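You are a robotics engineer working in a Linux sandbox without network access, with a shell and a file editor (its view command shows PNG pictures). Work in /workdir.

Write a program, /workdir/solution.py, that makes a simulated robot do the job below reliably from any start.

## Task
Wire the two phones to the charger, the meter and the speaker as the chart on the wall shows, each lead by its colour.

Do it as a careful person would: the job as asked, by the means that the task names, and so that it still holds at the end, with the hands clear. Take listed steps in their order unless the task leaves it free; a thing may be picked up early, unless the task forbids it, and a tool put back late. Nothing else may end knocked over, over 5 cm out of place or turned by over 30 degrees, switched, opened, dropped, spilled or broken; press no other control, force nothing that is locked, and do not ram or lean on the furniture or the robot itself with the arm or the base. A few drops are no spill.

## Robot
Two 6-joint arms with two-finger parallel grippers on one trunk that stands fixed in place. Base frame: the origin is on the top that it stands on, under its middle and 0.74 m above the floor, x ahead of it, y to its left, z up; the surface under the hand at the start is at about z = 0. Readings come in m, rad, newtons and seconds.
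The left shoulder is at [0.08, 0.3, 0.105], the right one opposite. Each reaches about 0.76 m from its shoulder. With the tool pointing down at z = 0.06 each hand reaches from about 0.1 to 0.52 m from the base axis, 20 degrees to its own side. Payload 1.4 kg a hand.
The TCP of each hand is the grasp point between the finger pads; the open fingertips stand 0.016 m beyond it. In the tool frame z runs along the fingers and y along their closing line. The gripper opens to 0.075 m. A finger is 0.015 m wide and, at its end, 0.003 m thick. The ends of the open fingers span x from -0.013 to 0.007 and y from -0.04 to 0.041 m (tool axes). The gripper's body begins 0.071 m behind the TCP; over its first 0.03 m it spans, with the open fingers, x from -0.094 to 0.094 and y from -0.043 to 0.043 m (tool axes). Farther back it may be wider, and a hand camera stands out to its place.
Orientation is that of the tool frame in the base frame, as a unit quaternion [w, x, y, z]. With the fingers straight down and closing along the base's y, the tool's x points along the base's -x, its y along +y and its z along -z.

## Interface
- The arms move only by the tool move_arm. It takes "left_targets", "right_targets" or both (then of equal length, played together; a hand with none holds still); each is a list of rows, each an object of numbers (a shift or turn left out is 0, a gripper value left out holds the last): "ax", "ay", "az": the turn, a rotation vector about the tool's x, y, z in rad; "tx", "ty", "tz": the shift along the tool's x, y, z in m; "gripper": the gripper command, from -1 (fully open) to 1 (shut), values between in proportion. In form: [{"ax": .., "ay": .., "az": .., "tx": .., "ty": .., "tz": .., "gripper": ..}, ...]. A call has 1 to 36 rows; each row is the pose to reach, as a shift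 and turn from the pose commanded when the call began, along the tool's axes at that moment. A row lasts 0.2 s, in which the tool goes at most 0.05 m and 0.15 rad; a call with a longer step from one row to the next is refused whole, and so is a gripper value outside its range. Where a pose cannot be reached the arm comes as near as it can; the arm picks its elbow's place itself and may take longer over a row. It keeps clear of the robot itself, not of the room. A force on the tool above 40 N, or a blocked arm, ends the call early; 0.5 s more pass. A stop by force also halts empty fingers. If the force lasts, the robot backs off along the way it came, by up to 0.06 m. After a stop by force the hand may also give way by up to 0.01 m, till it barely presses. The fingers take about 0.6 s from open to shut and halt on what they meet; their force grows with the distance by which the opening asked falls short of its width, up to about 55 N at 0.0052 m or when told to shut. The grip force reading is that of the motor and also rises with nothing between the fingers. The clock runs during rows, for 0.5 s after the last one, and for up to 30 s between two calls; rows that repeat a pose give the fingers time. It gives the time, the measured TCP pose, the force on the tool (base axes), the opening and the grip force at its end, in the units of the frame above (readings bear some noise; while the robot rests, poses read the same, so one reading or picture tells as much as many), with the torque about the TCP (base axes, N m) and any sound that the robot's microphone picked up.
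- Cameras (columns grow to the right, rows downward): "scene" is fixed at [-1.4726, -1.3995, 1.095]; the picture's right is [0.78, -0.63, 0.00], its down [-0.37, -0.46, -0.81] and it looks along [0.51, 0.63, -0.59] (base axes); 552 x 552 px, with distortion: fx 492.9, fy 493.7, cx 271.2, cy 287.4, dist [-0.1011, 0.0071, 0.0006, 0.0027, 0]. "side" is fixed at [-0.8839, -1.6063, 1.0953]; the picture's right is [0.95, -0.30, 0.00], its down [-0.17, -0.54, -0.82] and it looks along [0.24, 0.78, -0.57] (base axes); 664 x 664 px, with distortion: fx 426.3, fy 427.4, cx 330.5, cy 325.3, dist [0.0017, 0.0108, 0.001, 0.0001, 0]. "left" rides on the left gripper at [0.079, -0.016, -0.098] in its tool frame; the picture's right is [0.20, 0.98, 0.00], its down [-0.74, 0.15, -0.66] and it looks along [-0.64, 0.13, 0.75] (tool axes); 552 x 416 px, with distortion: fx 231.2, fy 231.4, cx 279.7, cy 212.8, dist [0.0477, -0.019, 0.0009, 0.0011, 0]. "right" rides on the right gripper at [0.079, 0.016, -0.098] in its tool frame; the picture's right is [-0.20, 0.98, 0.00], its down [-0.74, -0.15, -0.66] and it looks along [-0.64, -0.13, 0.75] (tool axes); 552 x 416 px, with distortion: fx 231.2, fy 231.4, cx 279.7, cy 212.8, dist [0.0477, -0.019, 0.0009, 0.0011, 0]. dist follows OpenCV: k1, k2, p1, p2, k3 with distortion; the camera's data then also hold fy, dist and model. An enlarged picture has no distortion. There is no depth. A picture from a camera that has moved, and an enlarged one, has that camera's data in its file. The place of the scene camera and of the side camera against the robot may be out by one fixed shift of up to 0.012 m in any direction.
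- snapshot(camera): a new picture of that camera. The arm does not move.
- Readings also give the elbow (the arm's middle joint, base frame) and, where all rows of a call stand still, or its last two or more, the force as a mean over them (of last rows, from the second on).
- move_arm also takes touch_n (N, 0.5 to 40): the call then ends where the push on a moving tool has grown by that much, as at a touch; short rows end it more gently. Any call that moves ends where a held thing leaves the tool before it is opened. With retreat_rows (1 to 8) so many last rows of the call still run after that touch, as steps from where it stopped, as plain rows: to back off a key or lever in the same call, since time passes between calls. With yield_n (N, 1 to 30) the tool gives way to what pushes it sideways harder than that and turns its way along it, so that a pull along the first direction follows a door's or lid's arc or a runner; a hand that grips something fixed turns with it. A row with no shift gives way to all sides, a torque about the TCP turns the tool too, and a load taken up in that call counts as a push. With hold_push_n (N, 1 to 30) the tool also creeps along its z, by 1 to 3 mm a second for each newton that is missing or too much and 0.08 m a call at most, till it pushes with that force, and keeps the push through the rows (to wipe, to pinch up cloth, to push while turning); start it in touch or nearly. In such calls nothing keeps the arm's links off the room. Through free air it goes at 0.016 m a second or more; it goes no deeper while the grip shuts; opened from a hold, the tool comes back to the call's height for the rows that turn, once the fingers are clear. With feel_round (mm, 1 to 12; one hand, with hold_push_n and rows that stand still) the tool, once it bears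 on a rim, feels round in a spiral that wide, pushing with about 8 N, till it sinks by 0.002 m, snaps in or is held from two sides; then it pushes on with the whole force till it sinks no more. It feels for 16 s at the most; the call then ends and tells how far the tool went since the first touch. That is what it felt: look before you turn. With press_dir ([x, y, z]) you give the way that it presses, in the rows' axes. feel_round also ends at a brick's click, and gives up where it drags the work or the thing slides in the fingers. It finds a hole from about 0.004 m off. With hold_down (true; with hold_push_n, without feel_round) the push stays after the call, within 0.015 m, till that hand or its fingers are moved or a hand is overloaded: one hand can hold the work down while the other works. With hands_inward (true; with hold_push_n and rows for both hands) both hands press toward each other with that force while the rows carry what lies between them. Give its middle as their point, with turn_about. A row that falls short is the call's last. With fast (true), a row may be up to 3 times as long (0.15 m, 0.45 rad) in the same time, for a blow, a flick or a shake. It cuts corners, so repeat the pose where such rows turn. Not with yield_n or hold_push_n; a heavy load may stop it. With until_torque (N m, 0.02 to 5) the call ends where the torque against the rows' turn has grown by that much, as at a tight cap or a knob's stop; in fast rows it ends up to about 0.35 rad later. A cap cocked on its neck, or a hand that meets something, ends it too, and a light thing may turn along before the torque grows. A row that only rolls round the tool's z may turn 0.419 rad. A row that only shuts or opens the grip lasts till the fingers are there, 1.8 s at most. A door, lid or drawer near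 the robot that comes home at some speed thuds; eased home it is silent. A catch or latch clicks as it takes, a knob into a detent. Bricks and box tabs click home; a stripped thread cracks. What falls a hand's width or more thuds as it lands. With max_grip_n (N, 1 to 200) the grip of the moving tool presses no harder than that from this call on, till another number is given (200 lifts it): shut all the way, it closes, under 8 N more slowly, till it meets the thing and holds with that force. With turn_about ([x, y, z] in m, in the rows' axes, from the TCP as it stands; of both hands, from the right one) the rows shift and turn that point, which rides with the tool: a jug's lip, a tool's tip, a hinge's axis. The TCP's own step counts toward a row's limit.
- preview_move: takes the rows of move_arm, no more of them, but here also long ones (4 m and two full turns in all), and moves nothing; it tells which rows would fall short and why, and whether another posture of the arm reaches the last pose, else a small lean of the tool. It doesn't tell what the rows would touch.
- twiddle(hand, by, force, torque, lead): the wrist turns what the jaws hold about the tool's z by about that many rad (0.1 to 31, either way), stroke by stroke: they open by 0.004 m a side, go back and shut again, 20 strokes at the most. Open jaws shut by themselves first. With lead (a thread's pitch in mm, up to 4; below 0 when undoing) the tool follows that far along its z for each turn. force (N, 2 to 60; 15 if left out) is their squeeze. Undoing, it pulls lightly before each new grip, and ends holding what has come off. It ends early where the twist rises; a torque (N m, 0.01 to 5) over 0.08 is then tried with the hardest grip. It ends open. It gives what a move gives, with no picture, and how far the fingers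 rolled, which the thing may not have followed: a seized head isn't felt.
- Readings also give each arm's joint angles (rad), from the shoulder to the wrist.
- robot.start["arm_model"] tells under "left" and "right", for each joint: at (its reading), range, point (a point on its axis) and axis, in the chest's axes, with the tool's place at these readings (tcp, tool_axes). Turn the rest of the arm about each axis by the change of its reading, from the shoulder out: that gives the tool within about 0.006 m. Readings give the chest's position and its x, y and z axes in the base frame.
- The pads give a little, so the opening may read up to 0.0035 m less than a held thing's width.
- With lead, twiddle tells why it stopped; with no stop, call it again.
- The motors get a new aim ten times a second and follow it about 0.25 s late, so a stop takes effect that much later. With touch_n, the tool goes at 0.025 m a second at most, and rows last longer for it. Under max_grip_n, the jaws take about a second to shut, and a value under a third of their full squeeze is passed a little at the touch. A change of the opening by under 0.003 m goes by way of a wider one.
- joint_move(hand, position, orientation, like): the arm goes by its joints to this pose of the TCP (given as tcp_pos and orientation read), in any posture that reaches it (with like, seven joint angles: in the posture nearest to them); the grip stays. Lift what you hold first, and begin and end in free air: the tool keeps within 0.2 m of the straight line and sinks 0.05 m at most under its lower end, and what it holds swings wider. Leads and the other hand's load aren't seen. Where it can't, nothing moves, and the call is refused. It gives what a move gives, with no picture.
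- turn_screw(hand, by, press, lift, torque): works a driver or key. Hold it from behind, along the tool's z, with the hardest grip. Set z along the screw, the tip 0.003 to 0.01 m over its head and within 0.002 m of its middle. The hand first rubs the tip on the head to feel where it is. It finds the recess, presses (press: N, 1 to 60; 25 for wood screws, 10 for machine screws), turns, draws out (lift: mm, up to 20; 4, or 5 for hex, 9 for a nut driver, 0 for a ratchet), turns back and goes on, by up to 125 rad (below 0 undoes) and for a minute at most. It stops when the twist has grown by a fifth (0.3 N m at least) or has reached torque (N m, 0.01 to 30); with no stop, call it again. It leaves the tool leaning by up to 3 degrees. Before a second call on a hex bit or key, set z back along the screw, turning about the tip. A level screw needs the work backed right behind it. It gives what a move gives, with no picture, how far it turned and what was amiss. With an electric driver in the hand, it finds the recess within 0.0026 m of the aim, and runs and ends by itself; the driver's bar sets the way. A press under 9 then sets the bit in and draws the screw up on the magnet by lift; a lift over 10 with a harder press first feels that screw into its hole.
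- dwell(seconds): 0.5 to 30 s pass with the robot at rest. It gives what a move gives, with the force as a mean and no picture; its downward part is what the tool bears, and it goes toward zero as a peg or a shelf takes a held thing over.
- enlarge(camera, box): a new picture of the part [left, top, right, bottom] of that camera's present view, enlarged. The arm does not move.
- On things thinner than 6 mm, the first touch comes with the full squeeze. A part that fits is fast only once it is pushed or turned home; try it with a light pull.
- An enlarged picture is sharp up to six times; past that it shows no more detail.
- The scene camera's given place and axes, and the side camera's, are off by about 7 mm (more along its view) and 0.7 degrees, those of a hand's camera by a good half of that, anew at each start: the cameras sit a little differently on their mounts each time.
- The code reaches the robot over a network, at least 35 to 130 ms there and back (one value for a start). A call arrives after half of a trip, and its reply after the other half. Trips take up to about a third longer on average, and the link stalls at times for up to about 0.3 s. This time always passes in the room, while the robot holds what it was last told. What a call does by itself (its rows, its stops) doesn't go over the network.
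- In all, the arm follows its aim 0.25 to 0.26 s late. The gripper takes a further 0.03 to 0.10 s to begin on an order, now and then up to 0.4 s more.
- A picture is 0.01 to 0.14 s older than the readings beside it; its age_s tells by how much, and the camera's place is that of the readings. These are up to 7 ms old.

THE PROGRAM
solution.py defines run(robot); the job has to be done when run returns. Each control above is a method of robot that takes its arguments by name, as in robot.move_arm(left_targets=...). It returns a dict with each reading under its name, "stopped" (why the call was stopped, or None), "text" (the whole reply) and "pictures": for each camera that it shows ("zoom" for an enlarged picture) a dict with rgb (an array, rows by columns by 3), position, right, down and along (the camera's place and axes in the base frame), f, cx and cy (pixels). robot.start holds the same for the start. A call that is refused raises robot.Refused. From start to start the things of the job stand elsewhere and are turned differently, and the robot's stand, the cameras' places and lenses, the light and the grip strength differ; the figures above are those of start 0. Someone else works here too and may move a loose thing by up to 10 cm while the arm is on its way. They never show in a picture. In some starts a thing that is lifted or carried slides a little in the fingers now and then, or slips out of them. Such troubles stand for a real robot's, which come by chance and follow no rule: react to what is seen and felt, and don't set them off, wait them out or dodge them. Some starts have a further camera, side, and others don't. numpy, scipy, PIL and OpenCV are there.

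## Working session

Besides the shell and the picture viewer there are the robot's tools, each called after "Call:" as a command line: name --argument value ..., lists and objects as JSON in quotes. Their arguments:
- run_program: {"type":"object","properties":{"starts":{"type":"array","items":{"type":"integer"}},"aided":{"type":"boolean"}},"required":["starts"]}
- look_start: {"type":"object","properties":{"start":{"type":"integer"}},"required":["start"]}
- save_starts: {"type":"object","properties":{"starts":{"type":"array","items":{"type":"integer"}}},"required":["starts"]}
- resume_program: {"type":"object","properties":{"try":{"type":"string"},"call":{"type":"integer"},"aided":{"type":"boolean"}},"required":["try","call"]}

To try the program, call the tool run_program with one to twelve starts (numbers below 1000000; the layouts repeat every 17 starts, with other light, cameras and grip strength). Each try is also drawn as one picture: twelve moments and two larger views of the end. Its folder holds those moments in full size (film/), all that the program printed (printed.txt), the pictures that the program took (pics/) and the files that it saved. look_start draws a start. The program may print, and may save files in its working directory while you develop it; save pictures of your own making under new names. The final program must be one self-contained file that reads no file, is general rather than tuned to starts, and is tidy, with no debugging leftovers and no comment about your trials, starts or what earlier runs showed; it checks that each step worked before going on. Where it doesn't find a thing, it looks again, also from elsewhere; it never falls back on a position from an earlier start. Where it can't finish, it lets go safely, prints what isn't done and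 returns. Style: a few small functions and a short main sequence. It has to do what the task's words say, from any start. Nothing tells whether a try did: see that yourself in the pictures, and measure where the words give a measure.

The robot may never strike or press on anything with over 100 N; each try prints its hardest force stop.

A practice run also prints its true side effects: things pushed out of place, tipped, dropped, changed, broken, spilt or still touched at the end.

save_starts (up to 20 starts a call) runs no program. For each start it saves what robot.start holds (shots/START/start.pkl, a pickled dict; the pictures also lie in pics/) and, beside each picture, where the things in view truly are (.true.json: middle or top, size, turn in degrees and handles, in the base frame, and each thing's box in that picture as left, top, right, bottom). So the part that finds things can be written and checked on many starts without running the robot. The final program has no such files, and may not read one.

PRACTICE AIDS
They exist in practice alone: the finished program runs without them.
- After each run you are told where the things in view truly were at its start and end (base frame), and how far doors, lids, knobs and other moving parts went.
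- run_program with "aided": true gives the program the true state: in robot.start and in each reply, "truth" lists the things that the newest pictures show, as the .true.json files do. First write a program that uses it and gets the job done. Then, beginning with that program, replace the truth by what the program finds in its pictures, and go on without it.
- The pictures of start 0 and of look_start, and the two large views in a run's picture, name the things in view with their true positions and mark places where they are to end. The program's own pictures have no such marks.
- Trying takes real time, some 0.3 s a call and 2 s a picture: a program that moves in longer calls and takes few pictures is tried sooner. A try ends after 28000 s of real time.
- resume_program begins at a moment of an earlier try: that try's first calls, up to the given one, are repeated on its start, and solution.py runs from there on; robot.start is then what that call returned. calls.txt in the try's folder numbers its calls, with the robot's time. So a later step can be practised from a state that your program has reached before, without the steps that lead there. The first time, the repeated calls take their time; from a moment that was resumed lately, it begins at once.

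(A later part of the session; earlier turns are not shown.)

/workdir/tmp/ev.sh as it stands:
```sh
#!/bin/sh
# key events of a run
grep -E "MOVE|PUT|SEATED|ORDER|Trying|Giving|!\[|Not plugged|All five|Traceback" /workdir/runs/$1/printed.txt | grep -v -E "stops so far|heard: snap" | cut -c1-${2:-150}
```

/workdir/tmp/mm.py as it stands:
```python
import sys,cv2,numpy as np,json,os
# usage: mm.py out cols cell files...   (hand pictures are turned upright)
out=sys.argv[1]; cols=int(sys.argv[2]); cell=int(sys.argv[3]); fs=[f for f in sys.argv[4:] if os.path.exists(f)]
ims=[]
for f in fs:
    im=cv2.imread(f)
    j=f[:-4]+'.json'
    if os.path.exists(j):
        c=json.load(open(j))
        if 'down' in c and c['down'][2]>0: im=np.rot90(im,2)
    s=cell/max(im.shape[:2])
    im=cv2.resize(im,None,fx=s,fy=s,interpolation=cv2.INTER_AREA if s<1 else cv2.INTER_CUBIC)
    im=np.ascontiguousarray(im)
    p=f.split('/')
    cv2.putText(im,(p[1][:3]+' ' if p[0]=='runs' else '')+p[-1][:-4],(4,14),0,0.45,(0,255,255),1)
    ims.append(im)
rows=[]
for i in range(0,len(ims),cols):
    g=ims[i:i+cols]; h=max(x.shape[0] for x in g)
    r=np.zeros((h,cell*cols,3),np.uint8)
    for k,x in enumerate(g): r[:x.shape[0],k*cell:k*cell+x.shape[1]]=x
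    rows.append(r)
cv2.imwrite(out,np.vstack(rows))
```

```bash
cd /workdir && sh tmp/ev.sh 020_start12 170; echo; sh tmp/ev.sh 020_start8 170; echo;  sh tmp/ev.sh 020_start16 170; grep -h "Laying" runs/020_*/printed.txt
```

```text
[38] ORDER purple {'black': ['orange'], 'blue': ['orange', 'purple', 'red'], 'orange': ['purple'], 'purple': [], 'red': ['black', 'orange']}
[42] MOVE purple meter OUT (16, 9) [-147.9 -39.7 3.7 | 0.4 1.5 15.8] True right 40 0 cost 0.01 [-120. -270.] 59.9
[72] SEATED meter OUT
[77] MOVE purple pink phone USB (13, 8) [-114.5 -293.1 3.0 | 3.7 4.1 -41.3] True right 40 0 cost 0.03 None 117.0
[128] SEATED pink phone USB
[137] ORDER orange {'black': ['orange'], 'blue': ['orange', 'red'], 'orange': [], 'red': ['black', 'blue', 'orange']}
[141] MOVE orange charger 2 (16, 9) [-136.2 151.3 7.4 | 12.4 1.3 32.4] True left 40 0 cost 0.10 [-110. -140.] 191.1
Trying again: something lies against a orange plug
[151] MOVE orange meter IN (4, 4) [-162.7 133.5 2.0 | 0.0 0.0 30.0] False left 22 0 cost 2.14 [-120.  -70.] 206.5
[161] PUT [-120. -140.    4.] -40 0.02
[169] MOVE orange charger 2 (16, 9) [-115.3 -7.3 3.0 | -0.8 1.3 22.7] True left 40 0 cost 0.12 [-110. -140.] 249.5
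[205] SEATED charger 2
[210] MOVE orange meter IN (13, 8) [-102.7 -199.5 3.2 | 3.1 0.9 -59.5] True left 40 0 cost 0.03 None 312.7
Trying again: something lies against a orange plug
[218] MOVE orange meter IN (4, 4) [-131.7 -141.8 2.0 | 0.0 0.0 -80.0] False left 22 0 cost 2.01 None 326.3
[225] PUT [-100. -140.    4.] -40 0.053
[232] MOVE orange meter IN (13, 8) [-101.8 -169.4 2.8 | 3.5 0.7 -57.5] True left 40 0 cost 0.03 None 354.1
[241] PUT [ -80. -140.    4.] 0 0.073
[248] MOVE orange meter IN (13, 8) [-65.4 -137.4 3.5 | -0.8 0.4 -0.7] True left 40 0 cost 0.03 None 378.9
[280] SEATED meter IN
[289] ORDER black {'black': [], 'blue': ['red'], 'red': ['black', 'blue']}
[294] MOVE black white phone jack (10, 10) [-88.4 177.1 4.8 | -0.2 -1.1 23.2] True left 40 0 cost 0.03 [-120.  180.] 435.1
[307] PUT [-90. 120.   4.] 0 0.047
[318] MOVE black white phone jack (10, 10) [-77.0 124.0 4.1 | -1.8 6.3 7.2] True left 40 0 cost 0.13 [-120.  180.] 475.5
[331] PUT [-90. 120.   4.] 0 0.048
[339] MOVE black white phone jack (10, 10) [-74.6 121.4 4.1 | -1.7 7.7 7.1] True left 40 0 cost 0.12 [-120.  180.] 511.9
[367] SEATED white phone jack
[376] MOVE black speaker AUX (10, 10) [-126.4 202.7 3.9 | -1.5 -0.9 124.2] False left 22 3 cost 1.55 None 565.5
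[383] PUT [-120.  180.    4.] -80 0.003
[391] MOVE black speaker AUX (10, 10) [-130.0 174.9 3.0 | 4.3 -14.1 -148.7] False left 22 3 cost 1.55 None 601.2
Trying again: a black plug is no longer where it was
[398] MOVE black speaker AUX (10, 10) [-129.9 175.1 3.5 | 3.9 -13.7 -148.8] False left 22 3 cost 4.05 None 609.4
Trying again: a black plug is no longer where it was
[405] MOVE black speaker AUX (10, 10) [-129.9 175.2 3.8 | 4.0 -14.7 -148.8] False left 22 3 cost 6.55 None 618.0
Trying again: a black plug is no longer where it was
[416] ORDER blue {'blue': ['red'], 'red': ['blue']}
[421] MOVE red speaker 5 V (11, 11) [-64.6 60.5 5.3 | 0.3 0.1 -17.8] False left 22 0 cost 0.96 [-120.  310.] 641.9
[432] PUT [-120.  390.    4.] 0 0.0
[443] ORDER blue {'blue': [], 'red': ['blue']}
[449] MOVE blue white phone USB (13, 8) [-98.0 3.6 2.4 | -1.5 -0.5 11.5] True left 40 0 cost 0.11 [-110.  -40.] 699.4
[481] SEATED white phone USB
[486] MOVE blue charger 1 (16, 9) [-104.8 -27.7 3.2 | 2.4 0.9 -38.8] True left 40 0 cost -0.00 None 752.6
[518] SEATED charger 1
[527] ORDER red {'red': []}
[532] MOVE red speaker 5 V (11, 11) [-106.3 388.1 5.9 | -0.6 -0.0 -10.2] True left 40 0 cost 0.20 [-90.  20.] 810.4
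[566] SEATED speaker 5 V
[571] MOVE red charger 5 V (11, 11) [-91.5 31.1 4.8 | 2.1 7.8 -36.6] True left 40 0 cost 0.03 None 870.5
[595] SEATED charger 5 V
[620] ORDER black {'black': []}
[623] MOVE black speaker AUX (10, 10) [-129.0 179.4 1.7 | -10.4 -7.0 -167.5] False left 22 3 cost 9.05 None 927.7
[630] PUT [-140.  200.    4.] -80 0.039
[637] MOVE black speaker AUX (10, 10) [-152.2 181.1 4.4 | 3.6 -15.4 -146.9] False left 22 3 cost 1.55 None 956.1
[644] PUT [-130.  200.    4.] 80 0.033
[651] MOVE black speaker AUX (10, 10) [-127.2 221.9 1.7 | -0.7 23.4 127.2] False left 22 3 cost 1.55 None 985.2
Trying again: a black plug is no longer where it was
[658] MOVE black speaker AUX (10, 10) [-126.9 221.8 1.2 | 1.9 27.9 127.2] False left 22 3 cost 4.05 None 994.6
Trying again: a black plug is no longer where it was
[665] MOVE black speaker AUX (10, 10) [-127.3 221.8 1.7 | 4.7 28.4 128.0] False left 22 3 cost 6.55 None 1003.8
Trying again: a black plug is no longer where it was
[672] MOVE black speaker AUX (10, 10) [-127.2 221.9 1.2 | 1.2 26.9 127.2] False left 22 3 cost 9.05 None 1013.0
Trying again: a black plug is no longer where it was
[679] MOVE black speaker AUX (10, 10) [-127.0 221.8 0.9 | 2.8 28.2 127.4] False left 22 3 cost 11.55 None 1022.0
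Trying again: a black plug is no longer where it was
Not plugged in: speaker AUX

[38] ORDER purple {'black': ['orange'], 'blue': ['orange', 'red'], 'orange': ['purple', 'red'], 'purple': [], 'red': ['black', 'orange']}
[42] MOVE purple meter OUT (16, 9) [-61.9 -152.7 3.7 | -0.2 -0.2 -18.1] True right 40 0 cost 0.10 [-120. -240.] 59.3
[72] SEATED meter OUT
[77] MOVE purple pink phone USB (13, 8) [-110.1 -260.3 3.5 | 2.5 0.6 -43.6] True right 40 0 cost 0.03 None 113.9
[101] SEATED pink phone USB
[110] ORDER black {'black': ['orange'], 'blue': ['orange'], 'orange': ['red'], 'red': ['black', 'orange']}
[114] MOVE orange meter IN (13, 8) [-82.3 61.3 4.4 | 1.1 1.5 -7.1] False left 22 0 cost 0.90 [-120.  390.] 160.4
[125] PUT [-120.  310.    4.] 0 0.0
[136] ORDER black {'black': [], 'blue': [], 'orange': ['red'], 'red': ['black']}
[141] MOVE black white phone jack (10, 10) [-66.1 216.2 5.6 | 0.6 -1.3 -0.5] True left 40 0 cost 0.03 [-120.  180.] 213.5
[169] SEATED white phone jack
[174] MOVE black speaker AUX (10, 10) [-141.5 182.0 2.9 | 2.2 4.1 80.7] False left 22 0 cost 0.94 None 263.7
[181] PUT [-120.  180.    4.] 0 0.003
[196] MOVE black speaker AUX (10, 10) [-95.0 210.4 6.3 | 13.5 5.6 62.7] True left 40 0 cost 0.03 None 294.3
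Trying again: a black plug is no longer where it was
[203] MOVE black speaker AUX (4, 4) [-120.3 151.8 2.0 | 0.0 0.0 100.0] False left 5 0 cost 2.23 None 305.7
[209] PUT [-100.  180.    4.] 40 0.02
[216] MOVE black speaker AUX (4, 4) [-126.2 95.3 2.0 | 0.0 0.0 10.0] False left 22 0 cost 1.94 None 326.2
[222] PUT [-80. 180.   4.] 40 0.04
[229] MOVE black speaker AUX (10, 10) [-100.4 209.9 5.6 | 7.3 5.7 66.1] True left 40 0 cost 2.53 None 344.7
[259] SEATED speaker AUX
[268] ORDER blue {'blue': [], 'orange': ['red'], 'red': []}
[272] MOVE blue white phone USB (13, 8) [-28.6 -285.0 4.1 | 0.4 0.9 8.1] False right 40 0 cost 1.35 [-120.  -20.] 398.6
[283] PUT [-110.   40.    4.] 0 0.027
[292] MOVE blue white phone USB (13, 8) [-95.9 31.8 3.8 | 0.8 2.5 -21.8] True left 40 0 cost 0.14 [-120.  -40.] 444.5
[320] SEATED white phone USB
[325] MOVE blue charger 1 (16, 9) [-111.6 -30.5 3.3 | 2.0 0.8 -41.6] True left 40 0 cost -0.00 None 494.3
[351] SEATED charger 1
[360] ORDER red {'orange': ['red'], 'red': []}
[364] MOVE red charger 5 V (11, 11) [-29.5 -81.9 5.2 | -1.8 -2.0 75.1] True right 40 0 cost 0.64 [-200.   70.] 543.9
Trying again: something lies against a red plug
[371] MOVE red charger 5 V (11, 11) [-49.0 -93.7 4.7 | 0.7 0.4 77.4] True right 40 0 cost 1.11 [-200.   70.] 559.9
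Trying again: something lies against a red plug
[379] MOVE red charger 5 V (11, 11) [-29.6 -81.7 5.3 | -1.5 -1.7 75.2] True right 40 0 cost 3.15 [-200.   70.] 575.9
[392] PUT [-100.   20.    4.] 0 0.05
[401] MOVE red charger 5 V (11, 11) [-196.6 75.7 2.8 | -0.1 -0.6 65.9] True right 40 0 cost 0.54 [-180.  110.] 627.8
[436] SEATED charger 5 V
[442] MOVE red speaker 5 V (11, 11) [-200.3 149.1 4.6 | 1.7 1.9 104.9] False right 40 0 cost 1.39 None 702.9
[450] PUT [-200.   70.    4.] 0 0.156
[458] MOVE red speaker 5 V (11, 11) [-180.7 95.5 5.2 | -23.4 -11.4 55.8] False left 22 0 cost 0.93 None 742.7
[465] PUT [-120.  180.    4.] 0 0.102
[472] MOVE red speaker 5 V (11, 11) [-105.4 182.9 3.2 | -9.8 12.0 26.2] True left 40 0 cost 0.03 None 763.3
[498] SEATED speaker 5 V
[507] ORDER orange {'orange': []}
[512] MOVE orange meter IN (13, 8) [-100.7 310.1 4.6 | -0.1 0.9 12.9] True left 40 0 cost 0.65 [-120.  -70.] 811.1
[542] SEATED meter IN
[547] MOVE orange charger 2 (16, 9) [-88.4 -63.1 4.6 | -1.4 0.6 32.1] True left 40 0 cost -0.00 None 867.7
[592] SEATED charger 2
All five leads are plugged in.

[38] ORDER black {'black': [], 'blue': ['orange', 'red'], 'orange': ['purple', 'red'], 'purple': [], 'red': ['black', 'orange']}
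[43] MOVE black white phone jack (10, 10) [-48.7 205.6 5.5 | -2.2 -0.4 -33.3] True left 40 0 cost 0.03 [-120.  180.] 61.2
[79] SEATED white phone jack
[84] MOVE black speaker AUX (10, 10) [-142.3 172.8 4.5 | 2.8 3.8 60.0] True left 40 0 cost 0.03 None 123.5
[112] SEATED speaker AUX
[121] ORDER purple {'blue': ['orange', 'red'], 'orange': ['purple', 'red'], 'purple': [], 'red': ['orange']}
[125] MOVE purple meter OUT (16, 9) [-39.8 -107.8 4.8 | -0.5 4.6 9.0] True right 40 0 cost 0.32 [-120. -240.] 174.1
[153] SEATED meter OUT
[158] MOVE purple pink phone USB (13, 8) [-105.9 -251.7 2.9 | 1.9 2.5 -38.6] True right 40 0 cost 0.03 None 227.1
[182] SEATED pink phone USB
[191] ORDER orange {'blue': ['orange', 'red'], 'orange': [], 'red': ['orange']}
[195] MOVE orange meter IN (13, 8) [-91.0 26.8 3.9 | -1.7 1.1 -12.9] True right 40 0 cost 0.21 [-80. -90.] 267.5
[224] SEATED meter IN
[229] MOVE orange charger 2 (16, 9) [-77.3 -93.0 4.1 | -1.8 3.0 27.3] True right 40 0 cost -0.00 None 329.3
[255] SEATED charger 2
[264] ORDER red {'blue': ['red'], 'red': []}
[268] MOVE red charger 5 V (11, 11) [-105.5 -47.9 4.3 | 0.4 -0.3 53.8] True right 40 0 cost 1.67 [-110.   70.] 373.0
Trying again: something lies against a red plug
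[277] MOVE red charger 5 V (11, 11) [-153.6 -23.8 4.0 | 0.3 -0.8 96.0] True right 40 0 cost 2.12 [-120.   60.] 398.4
Trying again: something lies against a red plug
[285] MOVE red charger 5 V (4, 4) [-175.5 -135.7 2.0 | 0.0 0.0 60.0] False right 22 0 cost 2.32 [-120.   60.] 416.5
[295] PUT [-110.    0.    4.] 40 0.033
[304] MOVE red charger 5 V (11, 11) [-140.5 37.8 3.8 | -0.6 2.2 59.7] True right 40 0 cost 0.25 [-80.  80.] 457.9
[335] SEATED charger 5 V
[341] MOVE red speaker 5 V (11, 11) [-79.9 93.3 4.7 | -0.6 0.4 30.5] True left 40 0 cost 0.03 None 529.0
[367] SEATED speaker 5 V
[376] ORDER blue {'blue': []}
[380] MOVE blue white phone USB (13, 8) [-84.1 -288.8 3.6 | -0.6 2.5 17.8] False right 22 0 cost 1.89 [-130.  -20.] 574.5
[391] PUT [-180.   40.    4.] 0 0.069
[399] MOVE blue charger 1 (16, 9) [-138.8 39.8 3.9 | -0.3 2.5 2.6] True right 40 0 cost 0.36 [-80.  70.] 613.8
[427] SEATED charger 1
[433] MOVE blue white phone USB (13, 8) [-82.0 75.9 3.5 | -9.6 8.4 59.4] True left 40 0 cost 0.07 None 673.9
[457] SEATED white phone USB
All five leads are plugged in.
Laying a plug down again: a orange plug has shifted in the fingers
Laying a plug down again: a black plug has shifted in the fingers
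Laying a plug down again: a black plug has shifted in the fingers
Laying a plug down again: stopped in row 5 (left hand): the arm was blocked; the commanded pose is now the measured one
Laying a plug down again: a socket is not to be seen
Laying a plug down again: a blue plug has shifted in the fingers
Laying a plug down again: a blue plug does not go into white phone USB
Laying a plug down again: a blue plug does not go into white phone USB
Laying a plug down again: a blue plug does not go into white phone USB
Laying a plug down again: a blue plug does not go into white phone USB
Laying a plug down again: a blue plug does not go into white phone USB
Laying a plug down again: stopped in row 5 (left hand): the arm was blocked; the commanded pose is now the measured one
Laying a plug down again: a socket is not to be seen
Laying a plug down again: stopped in row 17 (left hand): the force on the tool passed its limit at 40 N (the readings are from after the stop); the commanded pose is now the measured one
Laying a plug down again: a socket is not to be seen
Laying a plug down again: a socket is not to be seen
Laying a plug down again: a socket is not to be seen
Laying a plug down again: a socket is not to be seen
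Laying a plug down again: a red plug has shifted in the fingers
Laying a plug down again: a red plug has shifted in the fingers
```

```bash
cd /workdir && awk -F'[][]' '$2>=289 && $2<=410' runs/020_start12/printed.txt | grep -v -E "  shelf|push|aim" | cut -c1-150; cd runs/020_start12; ls d29* d3* d40* | tr '\n' ' '
```

```text
[289] survey black [[-78, 124], [-98, 172], [-72, 126], [-96, 172]]
[289] survey blue [[-120, 32], [-118, 34], [-190, -206]]
[289] survey red [[-72, 18], [-76, 64], [-74, 22], [-78, 64]]
[289] ORDER black {'black': [], 'blue': ['red'], 'red': ['black', 'blue']}
[293]   examine black (10, 10) [-88.4 177.1 4.8 | -0.2 -1.1 23.2] 1.0
[294]   examine black (10, 10) [-65.1 131.4 5.3 | 2.2 0.7 27.1] 0.95
[294] MOVE black white phone jack (10, 10) [-88.4 177.1 4.8 | -0.2 -1.1 23.2] True left 40 0 cost 0.03 [-120.  180.] 435.1
[296]   examine black (10, 10) [-88.9 178.0 3.4 | 1.1 -0.3 23.2] 0.99
[296]   crowded 0.0
[298]  miss [1.0 -0.6 0.3 | -0.1 0.2 -0.1]
[299]  width 9.4 (10, 10) 10.6
[307]  held [-2.3 1.6 1.5 | -0.3 -3.7 -0.1] 0.55
[307] PUT [-90. 120.   4.] 0 0.047
[314]   examine black (10, 10) [-77.0 124.0 4.1 | -1.8 6.3 7.2] 1.0
[315]   examine black (10, 10) [-119.9 117.8 5.1 | 0.9 0.7 1.7] 0.4
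[318]   examine black (10, 10) [-151.9 119.0 5.5 | 2.4 11.1 177.7] 0.38
[318] MOVE black white phone jack (10, 10) [-77.0 124.0 4.1 | -1.8 6.3 7.2] True left 40 0 cost 0.13 [-120.  180.] 475.5
[320]   examine black (10, 10) [-78.0 123.4 3.1 | 0.2 6.8 7.4] 0.98
[320]   crowded 0.0
[322]  miss [0.7 0.7 -0.3 | -0.0 0.4 0.3]
[323]  width 9.2 (10, 10) 12.2
[331]  held [-1.5 1.6 0.7 | -0.3 -1.1 -0.1] 0.4
[331] PUT [-90. 120.   4.] 0 0.048
[338]   examine black (10, 10) [-74.6 121.4 4.2 | -1.8 7.4 7.1] 1.0
[339]   examine black (10, 10) [-74.6 121.4 4.1 | -1.7 7.7 7.1] 1.0
[339] MOVE black white phone jack (10, 10) [-74.6 121.4 4.1 | -1.7 7.7 7.1] True left 40 0 cost 0.12 [-120.  180.] 511.9
[341]   examine black (10, 10) [-74.9 122.1 3.1 | 0.1 7.8 7.5] 0.99
[341]   crowded 0.0
[343]  miss [1.6 0.9 0.9 | 0.4 0.5 0.1]
[344]  width 9.2 (10, 10) 12.4
[352]  held [-2.6 0.5 -1.0 | -0.1 -0.5 -0.1] 0.56
  ![365] heard: snap
[367] SEATED white phone jack
[376]   examine black (10, 10) [-126.4 202.7 3.9 | -1.5 -0.9 124.2] 0.96
[376] MOVE black speaker AUX (10, 10) [-126.4 202.7 3.9 | -1.5 -0.9 124.2] False left 22 3 cost 1.55 None 565.5
[378]   examine black (10, 10) [-125.6 198.0 3.0 | 0.2 0.9 124.2] 0.96
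[378]   crowded 0.02
[380]  miss [2.9 0.0 0.9 | 0.3 0.3 -0.2]
[381]  width 9.2 (10, 10) 11.8
[383] PUT [-120.  180.    4.] -80 0.003
[391]   examine black (10, 10) [-130.0 174.9 3.0 | 4.3 -14.1 -148.7] 0.87
[391] MOVE black speaker AUX (10, 10) [-130.0 174.9 3.0 | 4.3 -14.1 -148.7] False left 22 3 cost 1.55 None 601.2
[393]   examine black (10, 10) [-131.2 174.0 6.6 | -7.9 3.9 -149.2] 0.43
[398]   examine black (10, 10) [-129.9 175.1 3.5 | 3.9 -13.7 -148.8] 0.85
[398] MOVE black speaker AUX (10, 10) [-129.9 175.1 3.5 | 3.9 -13.7 -148.8] False left 22 3 cost 4.05 None 609.4
[400]   examine black (10, 10) [-131.0 174.5 4.9 | -2.2 3.0 -149.5] 0.43
[405]   examine black (10, 10) [-129.9 175.2 3.8 | 4.0 -14.7 -148.8] 0.85
[405] MOVE black speaker AUX (10, 10) [-129.9 175.2 3.8 | 4.0 -14.7 -148.8] False left 22 3 cost 6.55 None 618.0
[407]   examine black (10, 10) [-131.0 173.9 5.8 | -5.0 3.4 -149.5] 0.49
d292_over.jpg d293_examine.jpg d294_examine.jpg d296_examine.jpg d300_shut.jpg d307_held.jpg d313_over.jpg d314_examine.jpg d315_examine.jpg d317_over.jpg d318_examine.jpg d320_examine.jpg d324_shut.jpg d331_held.jpg d337_over.jpg d338_examine.jpg d339_examine.jpg d341_examine.jpg d345_shut.jpg d352_held.jpg d371_over.jpg d373_over.jpg d375_over.jpg d376_examine.jpg d378_examine.jpg d382_shut.jpg d390_over.jpg d391_examine.jpg d393_examine.jpg d397_over.jpg d398_examine.jpg d400_examine.jpg d404_over.jpg d405_examine.jpg d407_examine.jpg 
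```

```bash
cd /workdir && cat dev/b_vision.py dev/c_things.py
```

```text
# ---------------------------------------------------------------- pictures

# hue and its half width in degrees, least and most saturation, most brightness
TINTS = {'red': (3, 9, .5, 2, 2), 'orange': (22, 7, .58, 2, 2), 'yellow': (48, 9, .6, 2, 2),
         'wood': (37, 8, .28, .62, 2), 'green': (122, 30, .18, .48, 2), 'pink': (342, 18, .18, .48, 2),
         'purple': (275, 22, .3, 2, 2), 'blue': (223, 14, .38, 2, 2), 'black': (0, 200, -1, .4, .25),
         'grey': (0, 200, -1, .26, 2), 'any': (0, 200, -1, 2, 2)}
TINT = {name: i for i, name in enumerate(TINTS)}
TINT_TABLE = np.array(list(TINTS.values()), np.float32)
TABLE_COLOUR = np.float32([.285, .4, .295])  # pictures are balanced so that the green table has this colour


def likeness(hsv, tint):
    """How well colours match a tint, from 0 to 1."""
    hue, width, low, high, bright = np.moveaxis(TINT_TABLE[tint], -1, 0)
    off = np.abs((hsv[..., 0] - hue + 180) % 360 - 180)
    room = np.minimum(np.minimum(hsv[..., 1] - low, high - hsv[..., 1]), 2 * (bright - hsv[..., 2]))
    return np.clip((width - off) / 6 + .5, 0, 1) * np.clip(room / .1 + .5, 0, 1)


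def peek(image, pixels):
    """The image's values at these pixels; zero outside it."""
    flat = pixels.reshape(len(pixels), -1, 2).astype(np.float32)
    return cv2.remap(image, flat, None, cv2.INTER_LINEAR).reshape(pixels.shape[:-1] + image.shape[2:])


def balance(rgb, gains):
    """Gains that give the table its standard colour; the given ones if it is hardly in view."""
    some = cv2.blur(rgb.astype(np.float32), (5, 5))[::4, ::4]
    hsv = cv2.cvtColor(some, cv2.COLOR_RGB2HSV)
    table = some[(np.abs(hsv[..., 0] - 105) < 40) & (hsv[..., 1] > .22) & (hsv[..., 2] > .6 * hsv[..., 2].mean())]
    if gains is None:
        return TABLE_COLOUR / np.median(table, 0)
    if len(table) < .1 * hsv[..., 0].size:
        return gains
    return gains * TABLE_COLOUR[1] / (gains[1] * np.median(table[:, 1]))


class Picture:
    """An undistorted picture with its camera's pose; free is 0 where the gripper covers it."""

    def __init__(self, shot, pose, gains):
        self.rgb = cv2.GaussianBlur(shot['rgb'] * gains, (0, 0), .7)
        self.hsv = cv2.cvtColor(self.rgb, cv2.COLOR_RGB2HSV)
        self.f, self.centre, self.pose = shot['f'], np.array([shot['cx'], shot['cy']]), pose
        self.free = np.ones(self.rgb.shape[:2], np.float32)

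    def project(self, points):
        """Pixels of points given in the camera's frame."""
        return self.centre + self.f * points[..., :2] / np.maximum(points[..., 2:], MM)

    def pixels(self, points):
        return self.project(carry(inv(self.pose), points))

    def cover(self, points, margin):
        """Mark the hull of these points as covered."""
        hull = cv2.convexHull(np.rint(self.pixels(points)).astype(np.int32))
        cv2.fillConvexPoly(self.free, hull, 0)
        cv2.polylines(self.free, [hull], True, 0, max(1, int(2 * margin * self.f / .12)))

    def match(self, spots, poses, blur):
        """For each pose, how well spots (x, y, z, tint, weight) show their tints."""
        total = 0
        for tint in np.unique(spots[:, 3]):
            like = cv2.GaussianBlur((likeness(self.hsv, int(tint)) - .5) * self.free, (0, 0), blur)
            some = spots[spots[:, 3] == tint]
            total = total + peek(like, self.pixels(carry(poses, some[:, :3]))) @ some[:, 4]
        return 2 * total / np.abs(spots[:, 4]).sum()


def spots(tint, weight, xs, ys, zs):
    return grid(xs, ys, zs, [TINT[tint]], [weight])


# ---------------------------------------------------------------- fitting shapes to pictures

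EDGE = np.dtype([('at', float, 3), ('n1', float, 3), ('n2', float, 3), ('radius', float),
                 ('inside', int), ('outside', int), ('weight', float), ('hole', bool)])


def box_edges(low, high, radius, inside, outside='any', step=4 * MM, keep=lambda normal: True):
    """Samples along the rounded edges of a box, each with the normals of its two faces."""
    low, high, rows = np.add(low, radius), np.subtract(high, radius), []
    for axis, s1, s2 in grid(range(3), (-1, 1), (-1, 1)):
        n1, n2 = s1 * np.eye(3)[axis - 1], s2 * np.eye(3)[axis - 2]
        count = int(round((high - low)[axis] / step)) * keep(n1 + n2)
        for i in range(count):
            at = np.where(n1 + n2 > 0, high, low)
            at[axis] = low[axis] + (i + .5) / count * (high - low)[axis]
            rows.append((at, n1, n2, radius, TINT[inside], TINT[outside], 1, False))
    return np.array(rows, EDGE)


def corner_edges(low, high, radius, inside):
    """Samples on the rounded corners of a box."""
    rows = []
    for *signs, axis, angle in grid((-1, 1), (-1, 1), (-1, 1), range(3), (30, 60)):
        pole, side = (np.roll(v, axis) * signs for v in ([1, 0, 0], [0, np.cos(angle * DEG), np.sin(angle * DEG)]))
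        at = np.where(np.greater(signs, 0), high - radius, low + radius)
        rows.append((at, pole, side, radius, TINT[inside], TINT['any'], 1, False))
    return np.array(rows, EDGE)


def patch_edges(corners, normal, inside, outside, count, hole=False):
    """Samples round a flat patch."""
    rows = []
    for a, b in zip(corners, np.roll(corners, -1, 0)):
        out = unit(np.cross(b - a, normal))
        out *= np.sign(out @ (a - corners.mean(0)))
        for t in np.linspace(0, 1, count + 2)[1:-1]:
            rows.append((a + t * (b - a), normal, unit(.01 * out - normal), 0, TINT[inside], TINT[outside],
                         1 + hole, hole))
    return np.array(rows, EDGE)


class Shape:
    """Edge samples, and boxes (low and high corner) that can hide them.

    Side faces seen at a flatter angle than glance only mirror what lies behind them, and count as unseen.
    """

    def __init__(self, edges, solids, glance=0.):
        self.edges, self.solids, self.glance = np.concatenate(edges), np.array(solids), glance

    def outline(self, picture, pose):
        """The samples that are seen, with their points and outward normals in the camera's frame."""
        view, edges = inv(picture.pose) @ pose, self.edges
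        eye = inv(view)[:3, 3]
        sight = unit(edges['at'] - eye)
        out = unit(np.cross(np.cross(edges['n1'], edges['n2']), sight))
        out *= np.sign(dot(out, edges['n1'] + edges['n2']))[:, None]
        at = edges['at'] + edges['radius'][:, None] * out
        hits = (self.solids - (at + .5 * MM * out)[:, None, None]) / (eye - at + 1e-9)[:, None, None]
        hidden = (np.maximum(hits.min(2).max(2), .005) < np.minimum(hits.max(2).min(2), 1)).any(1)
        at = carry(view, at)
        first, second = (dot(edges[n], sight) + self.glance * edges[n][:, 1] ** 2 < 0 for n in ('n1', 'n2'))
        seen = (first != second) & ~hidden & (at[:, 2] > .03)
        seen &= peek(picture.free, picture.project(at)) > .99
        return edges[seen], at[seen], out[seen] @ view[:3, :3].T


def find_edges(picture, edges, pixels, normals, reach, blur):
    """Along each normal, the three likeliest edges: their distances in pixels and their strengths."""
    steps = np.arange(-reach - 3., reach + 4) * blur
    line = pixels[:, None] + steps[:, None] * normals[:, None]
    side = 1.5 * blur * normals[:, None, ::-1] * [1, -1]
    colour = sum(peek(picture.rgb, line + s * side) for s in (-1, 0, 1)) / 3
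    hsv = cv2.cvtColor(colour, cv2.COLOR_RGB2HSV)
    inside, outside = likeness(hsv, edges['inside'][:, None]), likeness(hsv, edges['outside'][:, None])
    change = colour[:, 2:] - colour[:, :-2]
    dark, telling = edges['hole'][:, None], edges['inside'][:, None] < TINT['black']
    slope = np.where(dark, np.maximum(change.sum(2), 0) / 1.7, norm(change, axis=2))
    free = peek(picture.free, line) > .99
    gate = inside[:, :-6] * outside[:, 6:] * (1 - .9 * telling * inside[:, 6:]) * free[:, :-6] * free[:, 6:]
    peak = (slope[:, 2:-2] >= slope[:, 1:-3]) & (slope[:, 2:-2] >= slope[:, 3:-1])
    strength = np.sqrt(slope[:, 2:-2] * gate * peak / (colour[:, 3:-3].max(2) + .1))
    strength *= np.where(dark, np.sqrt(strength / (strength.max(1, keepdims=True) + 1e-9)), 1)
    i, j = np.arange(len(edges))[:, None], np.argsort(-strength, 1)[:, :3]
    before, at, after = (slope[i, j + k] for k in (1, 2, 3))
    distance = steps[3:-3][j] + blur * np.clip(.5 * (before - after) / (before - 2 * at + after - 1e-9), -.5, .5)
    return distance, np.clip(strength[i, j] / .2 - .7, 0, 1.5)


def edge_equations(shape, picture, pose, reach):
    """Edges found near the shape's outline, and how each moves (in pixels) with a step of the pose."""
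    edges, at, out = shape.outline(picture, pose)
    if len(edges) < 4:
        return None
    scale = picture.f / at[:, 2]
    blur = max(1., .17 * MM * np.median(scale))
    distance, strength = find_edges(picture, edges, picture.project(at), unit(out[:, :2]),
                                    int(np.clip(reach * np.median(scale) / blur, 2, 50)), blur)
    own = out @ (inv(picture.pose) @ pose)[:3, :3]
    rates = np.c_[own, np.cross(edges['at'], own)] * (scale / norm(out[:, :2], axis=1))[:, None]
    return distance, strength, rates, scale, .3 * edges['weight']


def fit(shape, pictures, prior, spread, reaches, start=None):
    """The shape's pose, its covariance and the share of its outline that lies on edges.

    spread is the covariance of the prior in the shape's axes; reaches are the search distances in mm.
    """
    pose, stiffness = prior if start is None else start, inv(spread)
    for reach in np.multiply(reaches, MM):
        parts = [p for p in (edge_equations(shape, picture, pose, reach) for picture in pictures) if p]
        if not parts:
            return prior, spread, 0.
        distance, strength, rates, scale, weight = map(np.concatenate, zip(*parts))
        moved, loose = gap(prior, pose), rates / (reach * scale[:, None])
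        steps = RNG.multivariate_normal(np.zeros(6), inv(stiffness + loose.T @ loose * 24 / len(rates)),
                                        48 if reach > MM else 1, method='cholesky')
        steps[0] = 0
        for share in (.4, .3, .2, .15, .1, .1, .07, .07):
            width = np.maximum(.6, reach * scale * share)[:, None]
            miss = distance - (steps @ rates.T)[..., None]
            pull = strength / (1 + (miss / width) ** 2 / 2) ** 2
            support = pull.sum(2) + .3
            pull *= weight[:, None] / width ** 2 / support[..., None]
            hessian = (rates.T * pull.sum(2)[:, None]) @ rates + stiffness
            slope = (pull * miss).sum(2) @ rates - (steps + moved) @ stiffness
            steps += np.linalg.solve(hessian, slope[..., None])[..., 0]
        best = np.argmax(np.log(support) @ weight - dot((steps + moved) @ stiffness, steps + moved) / 2)
        pose = pose @ nudge(steps[best])
    close = np.abs(miss[best]) < np.maximum(1, .15 * MM * scale)[:, None]
    return pose, inv(hessian[best]), (close & (strength > 0)).any(1).mean()


def spread(shifts, turns, about=(0, 0, 0)):
    """The covariance of a pose that is unsure by shifts (mm) and by turns (degrees) about a point."""
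    lever = np.eye(6)
    lever[:3, 3:] = np.cross(np.eye(3), about)
    return lever @ np.diag(np.r_[np.ones(3) * shifts * MM, np.ones(3) * turns * DEG] ** 2) @ lever.T


# ---------------------------------------------------------------- the things (sizes in mm)

SHELF_TOP, SHELF_FRONT, SHELF_ENDS = 30, -3.5, (-307.4, 227.7)
# y of the middle, width, depth, height, edge radius, tint
DEVICES = {'speaker': (175, 84, 70, 72, 2.8, 'grey'), 'white phone': (78, 66, 135, 15, 3.8, 'any'),
           'charger': (-40, 126, 90, 44, 3.4, 'grey'), 'meter': (-166, 84, 60, 44, 3.7, 'yellow'),
           'pink phone': (-263, 66, 135, 15, 3.8, 'pink')}
# device, kind, y, z
SOCKETS = {'speaker 5 V': ('speaker', 'barrel', 195, 45), 'speaker AUX': ('speaker', 'jack', 155, 45),
           'white phone jack': ('white phone', 'jack', 97, 36.6), 'white phone USB': ('white phone', 'C', 70, 36.6),
           'charger 5 V': ('charger', 'barrel', 2, 45), 'charger 1': ('charger', 'A', -40, 45),
           'charger 2': ('charger', 'A', -82, 45), 'meter IN': ('meter', 'C', -146, 45),
           'meter OUT': ('meter', 'A', -186, 45), 'pink phone USB': ('pink phone', 'C', -263, 36.6)}
# half width and half height of the dark opening
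OPENINGS = {'barrel': (2.7, 2.7), 'jack': (2, 2), 'A': (6.37, 2.46), 'C': (4.85, 1.8)}
# width and height of the body, length of the metal tip
PLUGS = {'barrel': (11, 11, 10), 'jack': (10, 10, 14), 'A': (16, 9, 9), 'C': (13, 8, 7)}
BODY = 26 * MM
MIDDLE = np.array([-BODY / 2, 0, 0])


def opening_edges(kind, y, z):
    wide, high = OPENINGS[kind]
    if wide == high:
        angles = np.arange(12) * np.pi / 6
        ring, count = np.c_[np.cos(angles), np.sin(angles)] / np.cos(np.pi / 12), 1
    else:
        ring, count = np.array([[-1, -1], [1, -1], [1, 1], [-1, 1]]), 4
    corners = np.c_[0 * ring[:, 0], ring * [wide, high] + [y, z]] * MM
    return patch_edges(corners, [-1, 0, 0], 'any', 'any', count, hole=True)


def device_box(name):
    y, width, depth, height = DEVICES[name][:4]
    return np.array([[0, y - width / 2, SHELF_TOP], [depth, y + width / 2, SHELF_TOP + height]]) * MM


def device_edges(name):
    """A device's openings and its outline above the cradle, or a phone's screen."""
    (low, high), (radius, tint) = device_box(name), DEVICES[name][4:]
    parts = [opening_edges(*socket[1:]) for socket in SOCKETS.values() if socket[0] == name]
    if 'phone' in name:
        screen = grid((low[0] + 4 * MM, high[0] - 3 * MM), (low[1] + 4.1 * MM, high[1] - 4.1 * MM), [high[2]])
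        return parts + [patch_edges(screen[[0, 1, 3, 2]], [0, 0, 1], 'grey', 'any', 14)]
    outline = box_edges(low, high, radius * MM, tint, keep=lambda normal: normal[2] >= 0)
    return parts + [outline[outline['at'][:, 2] > 40 * MM]]


def shelf_shape():
    board = np.array([[SHELF_FRONT, SHELF_ENDS[0], 0], [140, SHELF_ENDS[1], SHELF_TOP]]) * MM
    edges = [box_edges(*board, .3 * MM, 'wood', 'green', 5 * MM, lambda normal: normal[0] < 0 and normal[2] <= 0)]
    edges += [part for name in DEVICES for part in device_edges(name)]
    return Shape(edges, np.array([board] + [device_box(name) for name in DEVICES]) + [[1.2 * MM], [-1.2 * MM]])


def shelf_spots():
    along = np.linspace(*SHELF_ENDS, 32)[1:-1]
    parts = [spots('wood', 1, [SHELF_FRONT], along, (4, 26)), spots('green', 1, (-9, -20), along, [0]),
             spots('green', 1, [SHELF_FRONT], np.add(SHELF_ENDS, (-5, 5)), (5, 10, 15))]
    for y, width, _, height, _, tint in DEVICES.values():
        across = y + np.linspace(-.42, .42, 6) * width
        parts.append(spots('grey' if tint == 'any' else tint, 1 + (tint in ('yellow', 'pink')), [0], across,
                           SHELF_TOP + height * np.array([.2, .55, .85])))
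    return np.vstack(parts) * [MM, MM, MM, 1, 1]


def plug_box(size):
    return np.array([[-BODY, -size[0] / 2 * MM, -size[1] / 2 * MM], [0, size[0] / 2 * MM, size[1] / 2 * MM]])


def plug_shape(size, colour):
    """A plug's body. It is glossy, so its rim and any face seen at a flat angle take on other colours."""
    body, neck = plug_box(size), np.array([[-9, -2.9, -2.9], [0, 2.9, 2.9]]) * MM - [BODY, 0, 0]
    edges, black = np.r_[box_edges(*body, 2 * MM, colour, step=MM), corner_edges(*body, 2 * MM, colour)], colour == 'black'
    edges['radius'] -= (.27 if black else .1) * MM
    edges['inside'][black | (edges['at'][:, 2] > 0) & (edges['at'][:, 0] > -3 * MM)] = TINT['any']
    edges['hole'] = black
    return Shape([edges], [body + [[.8 * MM], [-.8 * MM]], neck], .2 * black)


def plug_spots(colour):
    """Points on a plug and its cable, and round it, about the middle of its body."""
    return np.vstack([spots(colour, 1, np.linspace(-10, 10, 7), (-3.5, 0, 3.5), [0]),
                      spots(colour, 2, (-15, -19, -23, -27), [0], [0]),
                      spots(colour, -1, (-8, 0, 8), (-13, 13), [0]),
                      spots(colour, -1, (-22, -28), (-8, 8), [0]),
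                      spots(colour, -1.5, (19, 23), (-3, 0, 3), [0])]) * [MM, MM, MM, 1, 1]


def middle(pose):
    """The middle of a plug's body."""
    return carry(pose, MIDDLE)


def socket_pose(name):
    return shift(0, *np.multiply(SOCKETS[name][2:], MM))


SHELF = shelf_shape()
```

```bash
cd /workdir/runs/020_start12 && python3 ../../tmp/mm.py /workdir/tmp/m.jpg 3 460 d307_held.jpg d331_held.jpg d352_held.jpg d375_over.jpg d376_examine.jpg d382_shut.jpg d390_over.jpg d391_examine.jpg d393_examine.jpg
```

```text
(no output)
```

View /workdir/tmp/m.jpg

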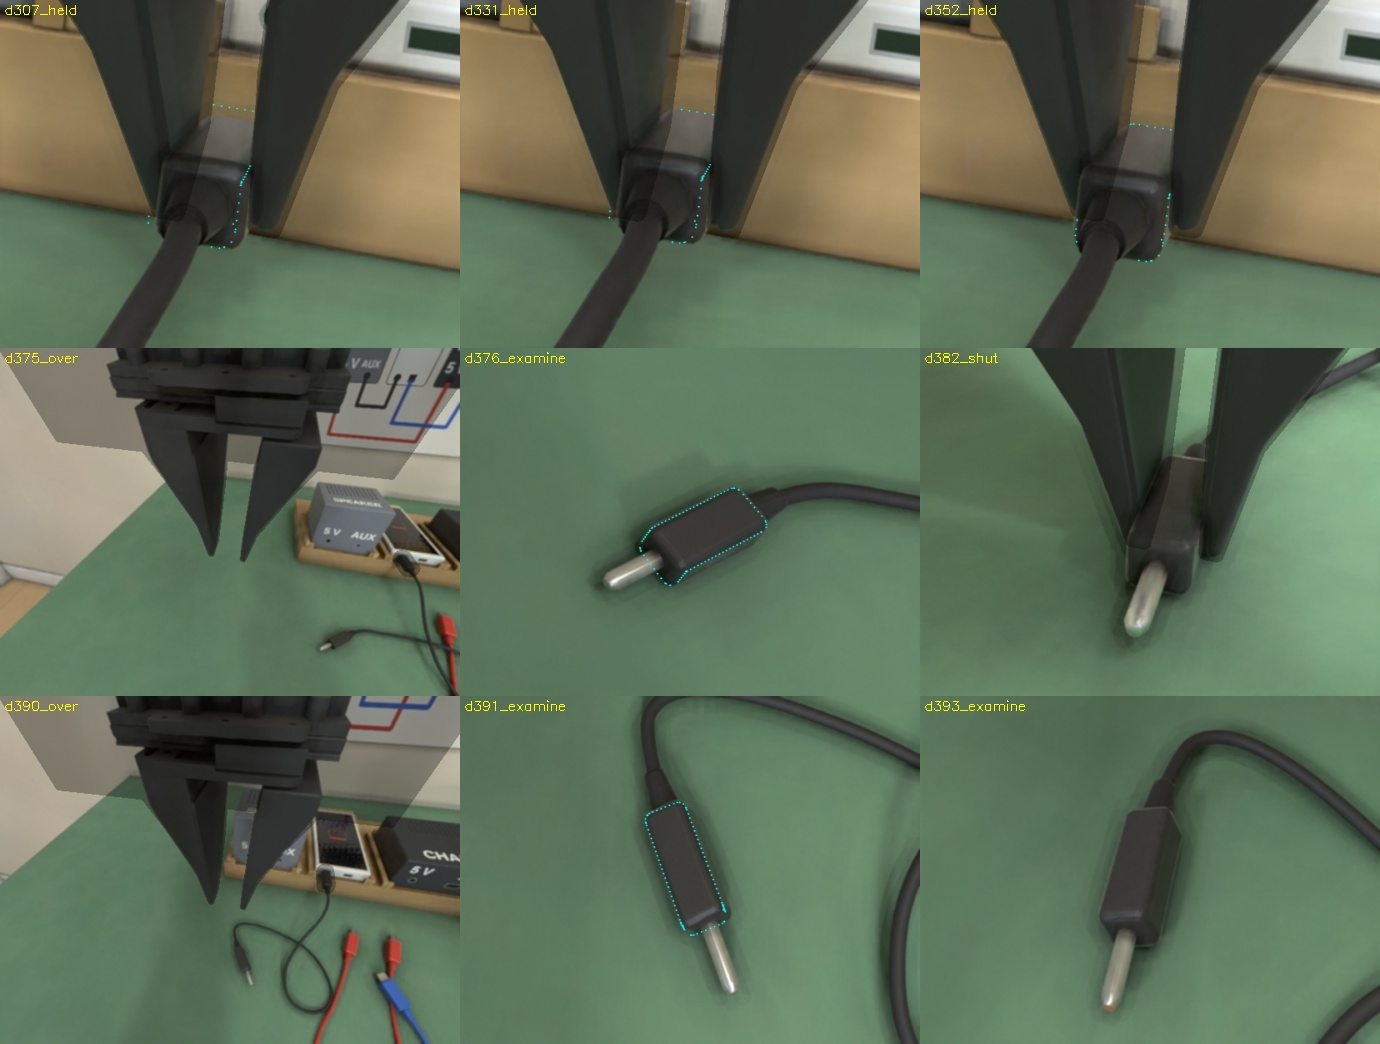

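```bash
cd /workdir/runs && grep -h "MOVE black" 019_*/printed.txt | cut -c1-150; ls 020_start8/d17* 020_start8/d18* 020_start8/d19* 020_start8/d2[012]* 020_start16/d08*; python3 ../tmp/mm.py /workdir/tmp/m.jpg 3 460 020_start7/d107_over.jpg 020_start7/d127_over.jpg 020_start8/d173_over.jpg 020_start8/d195_over.jpg 020_start8/d198_examine.jpg 020_start16/d083_over.jpg 020_start12/d313_over.jpg 020_start12/d317_over.jpg 020_start12/d337_over.jpg
```

```text
[221] MOVE black white phone jack (10, 10) [-68.5 230.1 5.4 | -2.6 -1.8 -12.8] True left 40 0 cost 0.03 [-120.  180.] 303.1
[258] MOVE black speaker AUX (10, 10) [-128.4 181.5 2.4 | 2.9 10.0 100.3] False right 40 0 cost 1.37 None 300.7
[267] MOVE black speaker AUX (4, 4) [-129.8 82.4 2.0 | 0.0 0.0 20.0] False left 22 0 cost 1.95 None 378.6
[280] MOVE black speaker AUX (10, 10) [-80.0 226.2 6.3 | 0.3 0.5 81.6] False left 22 0 cost 0.95 None 399.9
[294] MOVE black speaker AUX (10, 10) [-89.3 207.9 6.0 | -0.5 3.9 61.6] True left 40 0 cost 0.03 None 423.9
[45] MOVE black white phone jack (10, 10) [-37.2 199.6 5.5 | 8.3 -0.6 6.4] True left 40 0 cost 0.04 [-120.  180.] 68.2
[84] MOVE black speaker AUX (10, 10) [-119.2 190.1 3.6 | -0.9 1.3 41.6] True left 40 0 cost 0.03 None 125.0
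[43] MOVE black white phone jack (10, 10) [-48.8 207.7 7.7 | -0.7 -5.2 -27.2] True left 40 0 cost 0.03 [-120.  180.] 65.8
[84] MOVE black speaker AUX (10, 10) [-135.1 178.9 4.4 | 0.6 2.2 69.5] True left 40 0 cost 0.03 None 125.5
[112] MOVE black white phone jack (10, 10) [-140.7 62.8 5.1 | -0.2 -0.2 -10.8] True left 40 0 cost 0.03 [-120.  180.] 164.9
[147] MOVE black speaker AUX (10, 10) [-124.0 188.8 4.8 | 1.2 2.2 47.2] True left 40 0 cost 0.03 None 218.2
020_start16/d083_over.jpg
020_start16/d084_examine.jpg
020_start16/d086_examine.jpg
020_start8/d173_over.jpg
020_start8/d174_examine.jpg
020_start8/d176_examine.jpg
020_start8/d180_shut.jpg
020_start8/d187_over.jpg
020_start8/d189_over.jpg
020_start8/d191_over.jpg
020_start8/d193_over.jpg
020_start8/d195_over.jpg
020_start8/d196_examine.jpg
020_start8/d198_examine.jpg
020_start8/d202_over.jpg
020_start8/d203_examine.jpg
020_start8/d205_cable.jpg
020_start8/d209_shut.jpg
020_start8/d215_over.jpg
020_start8/d216_examine.jpg
020_start8/d218_cable.jpg
020_start8/d222_shut.jpg
020_start8/d228_over.jpg
020_start8/d229_examine.jpg
```

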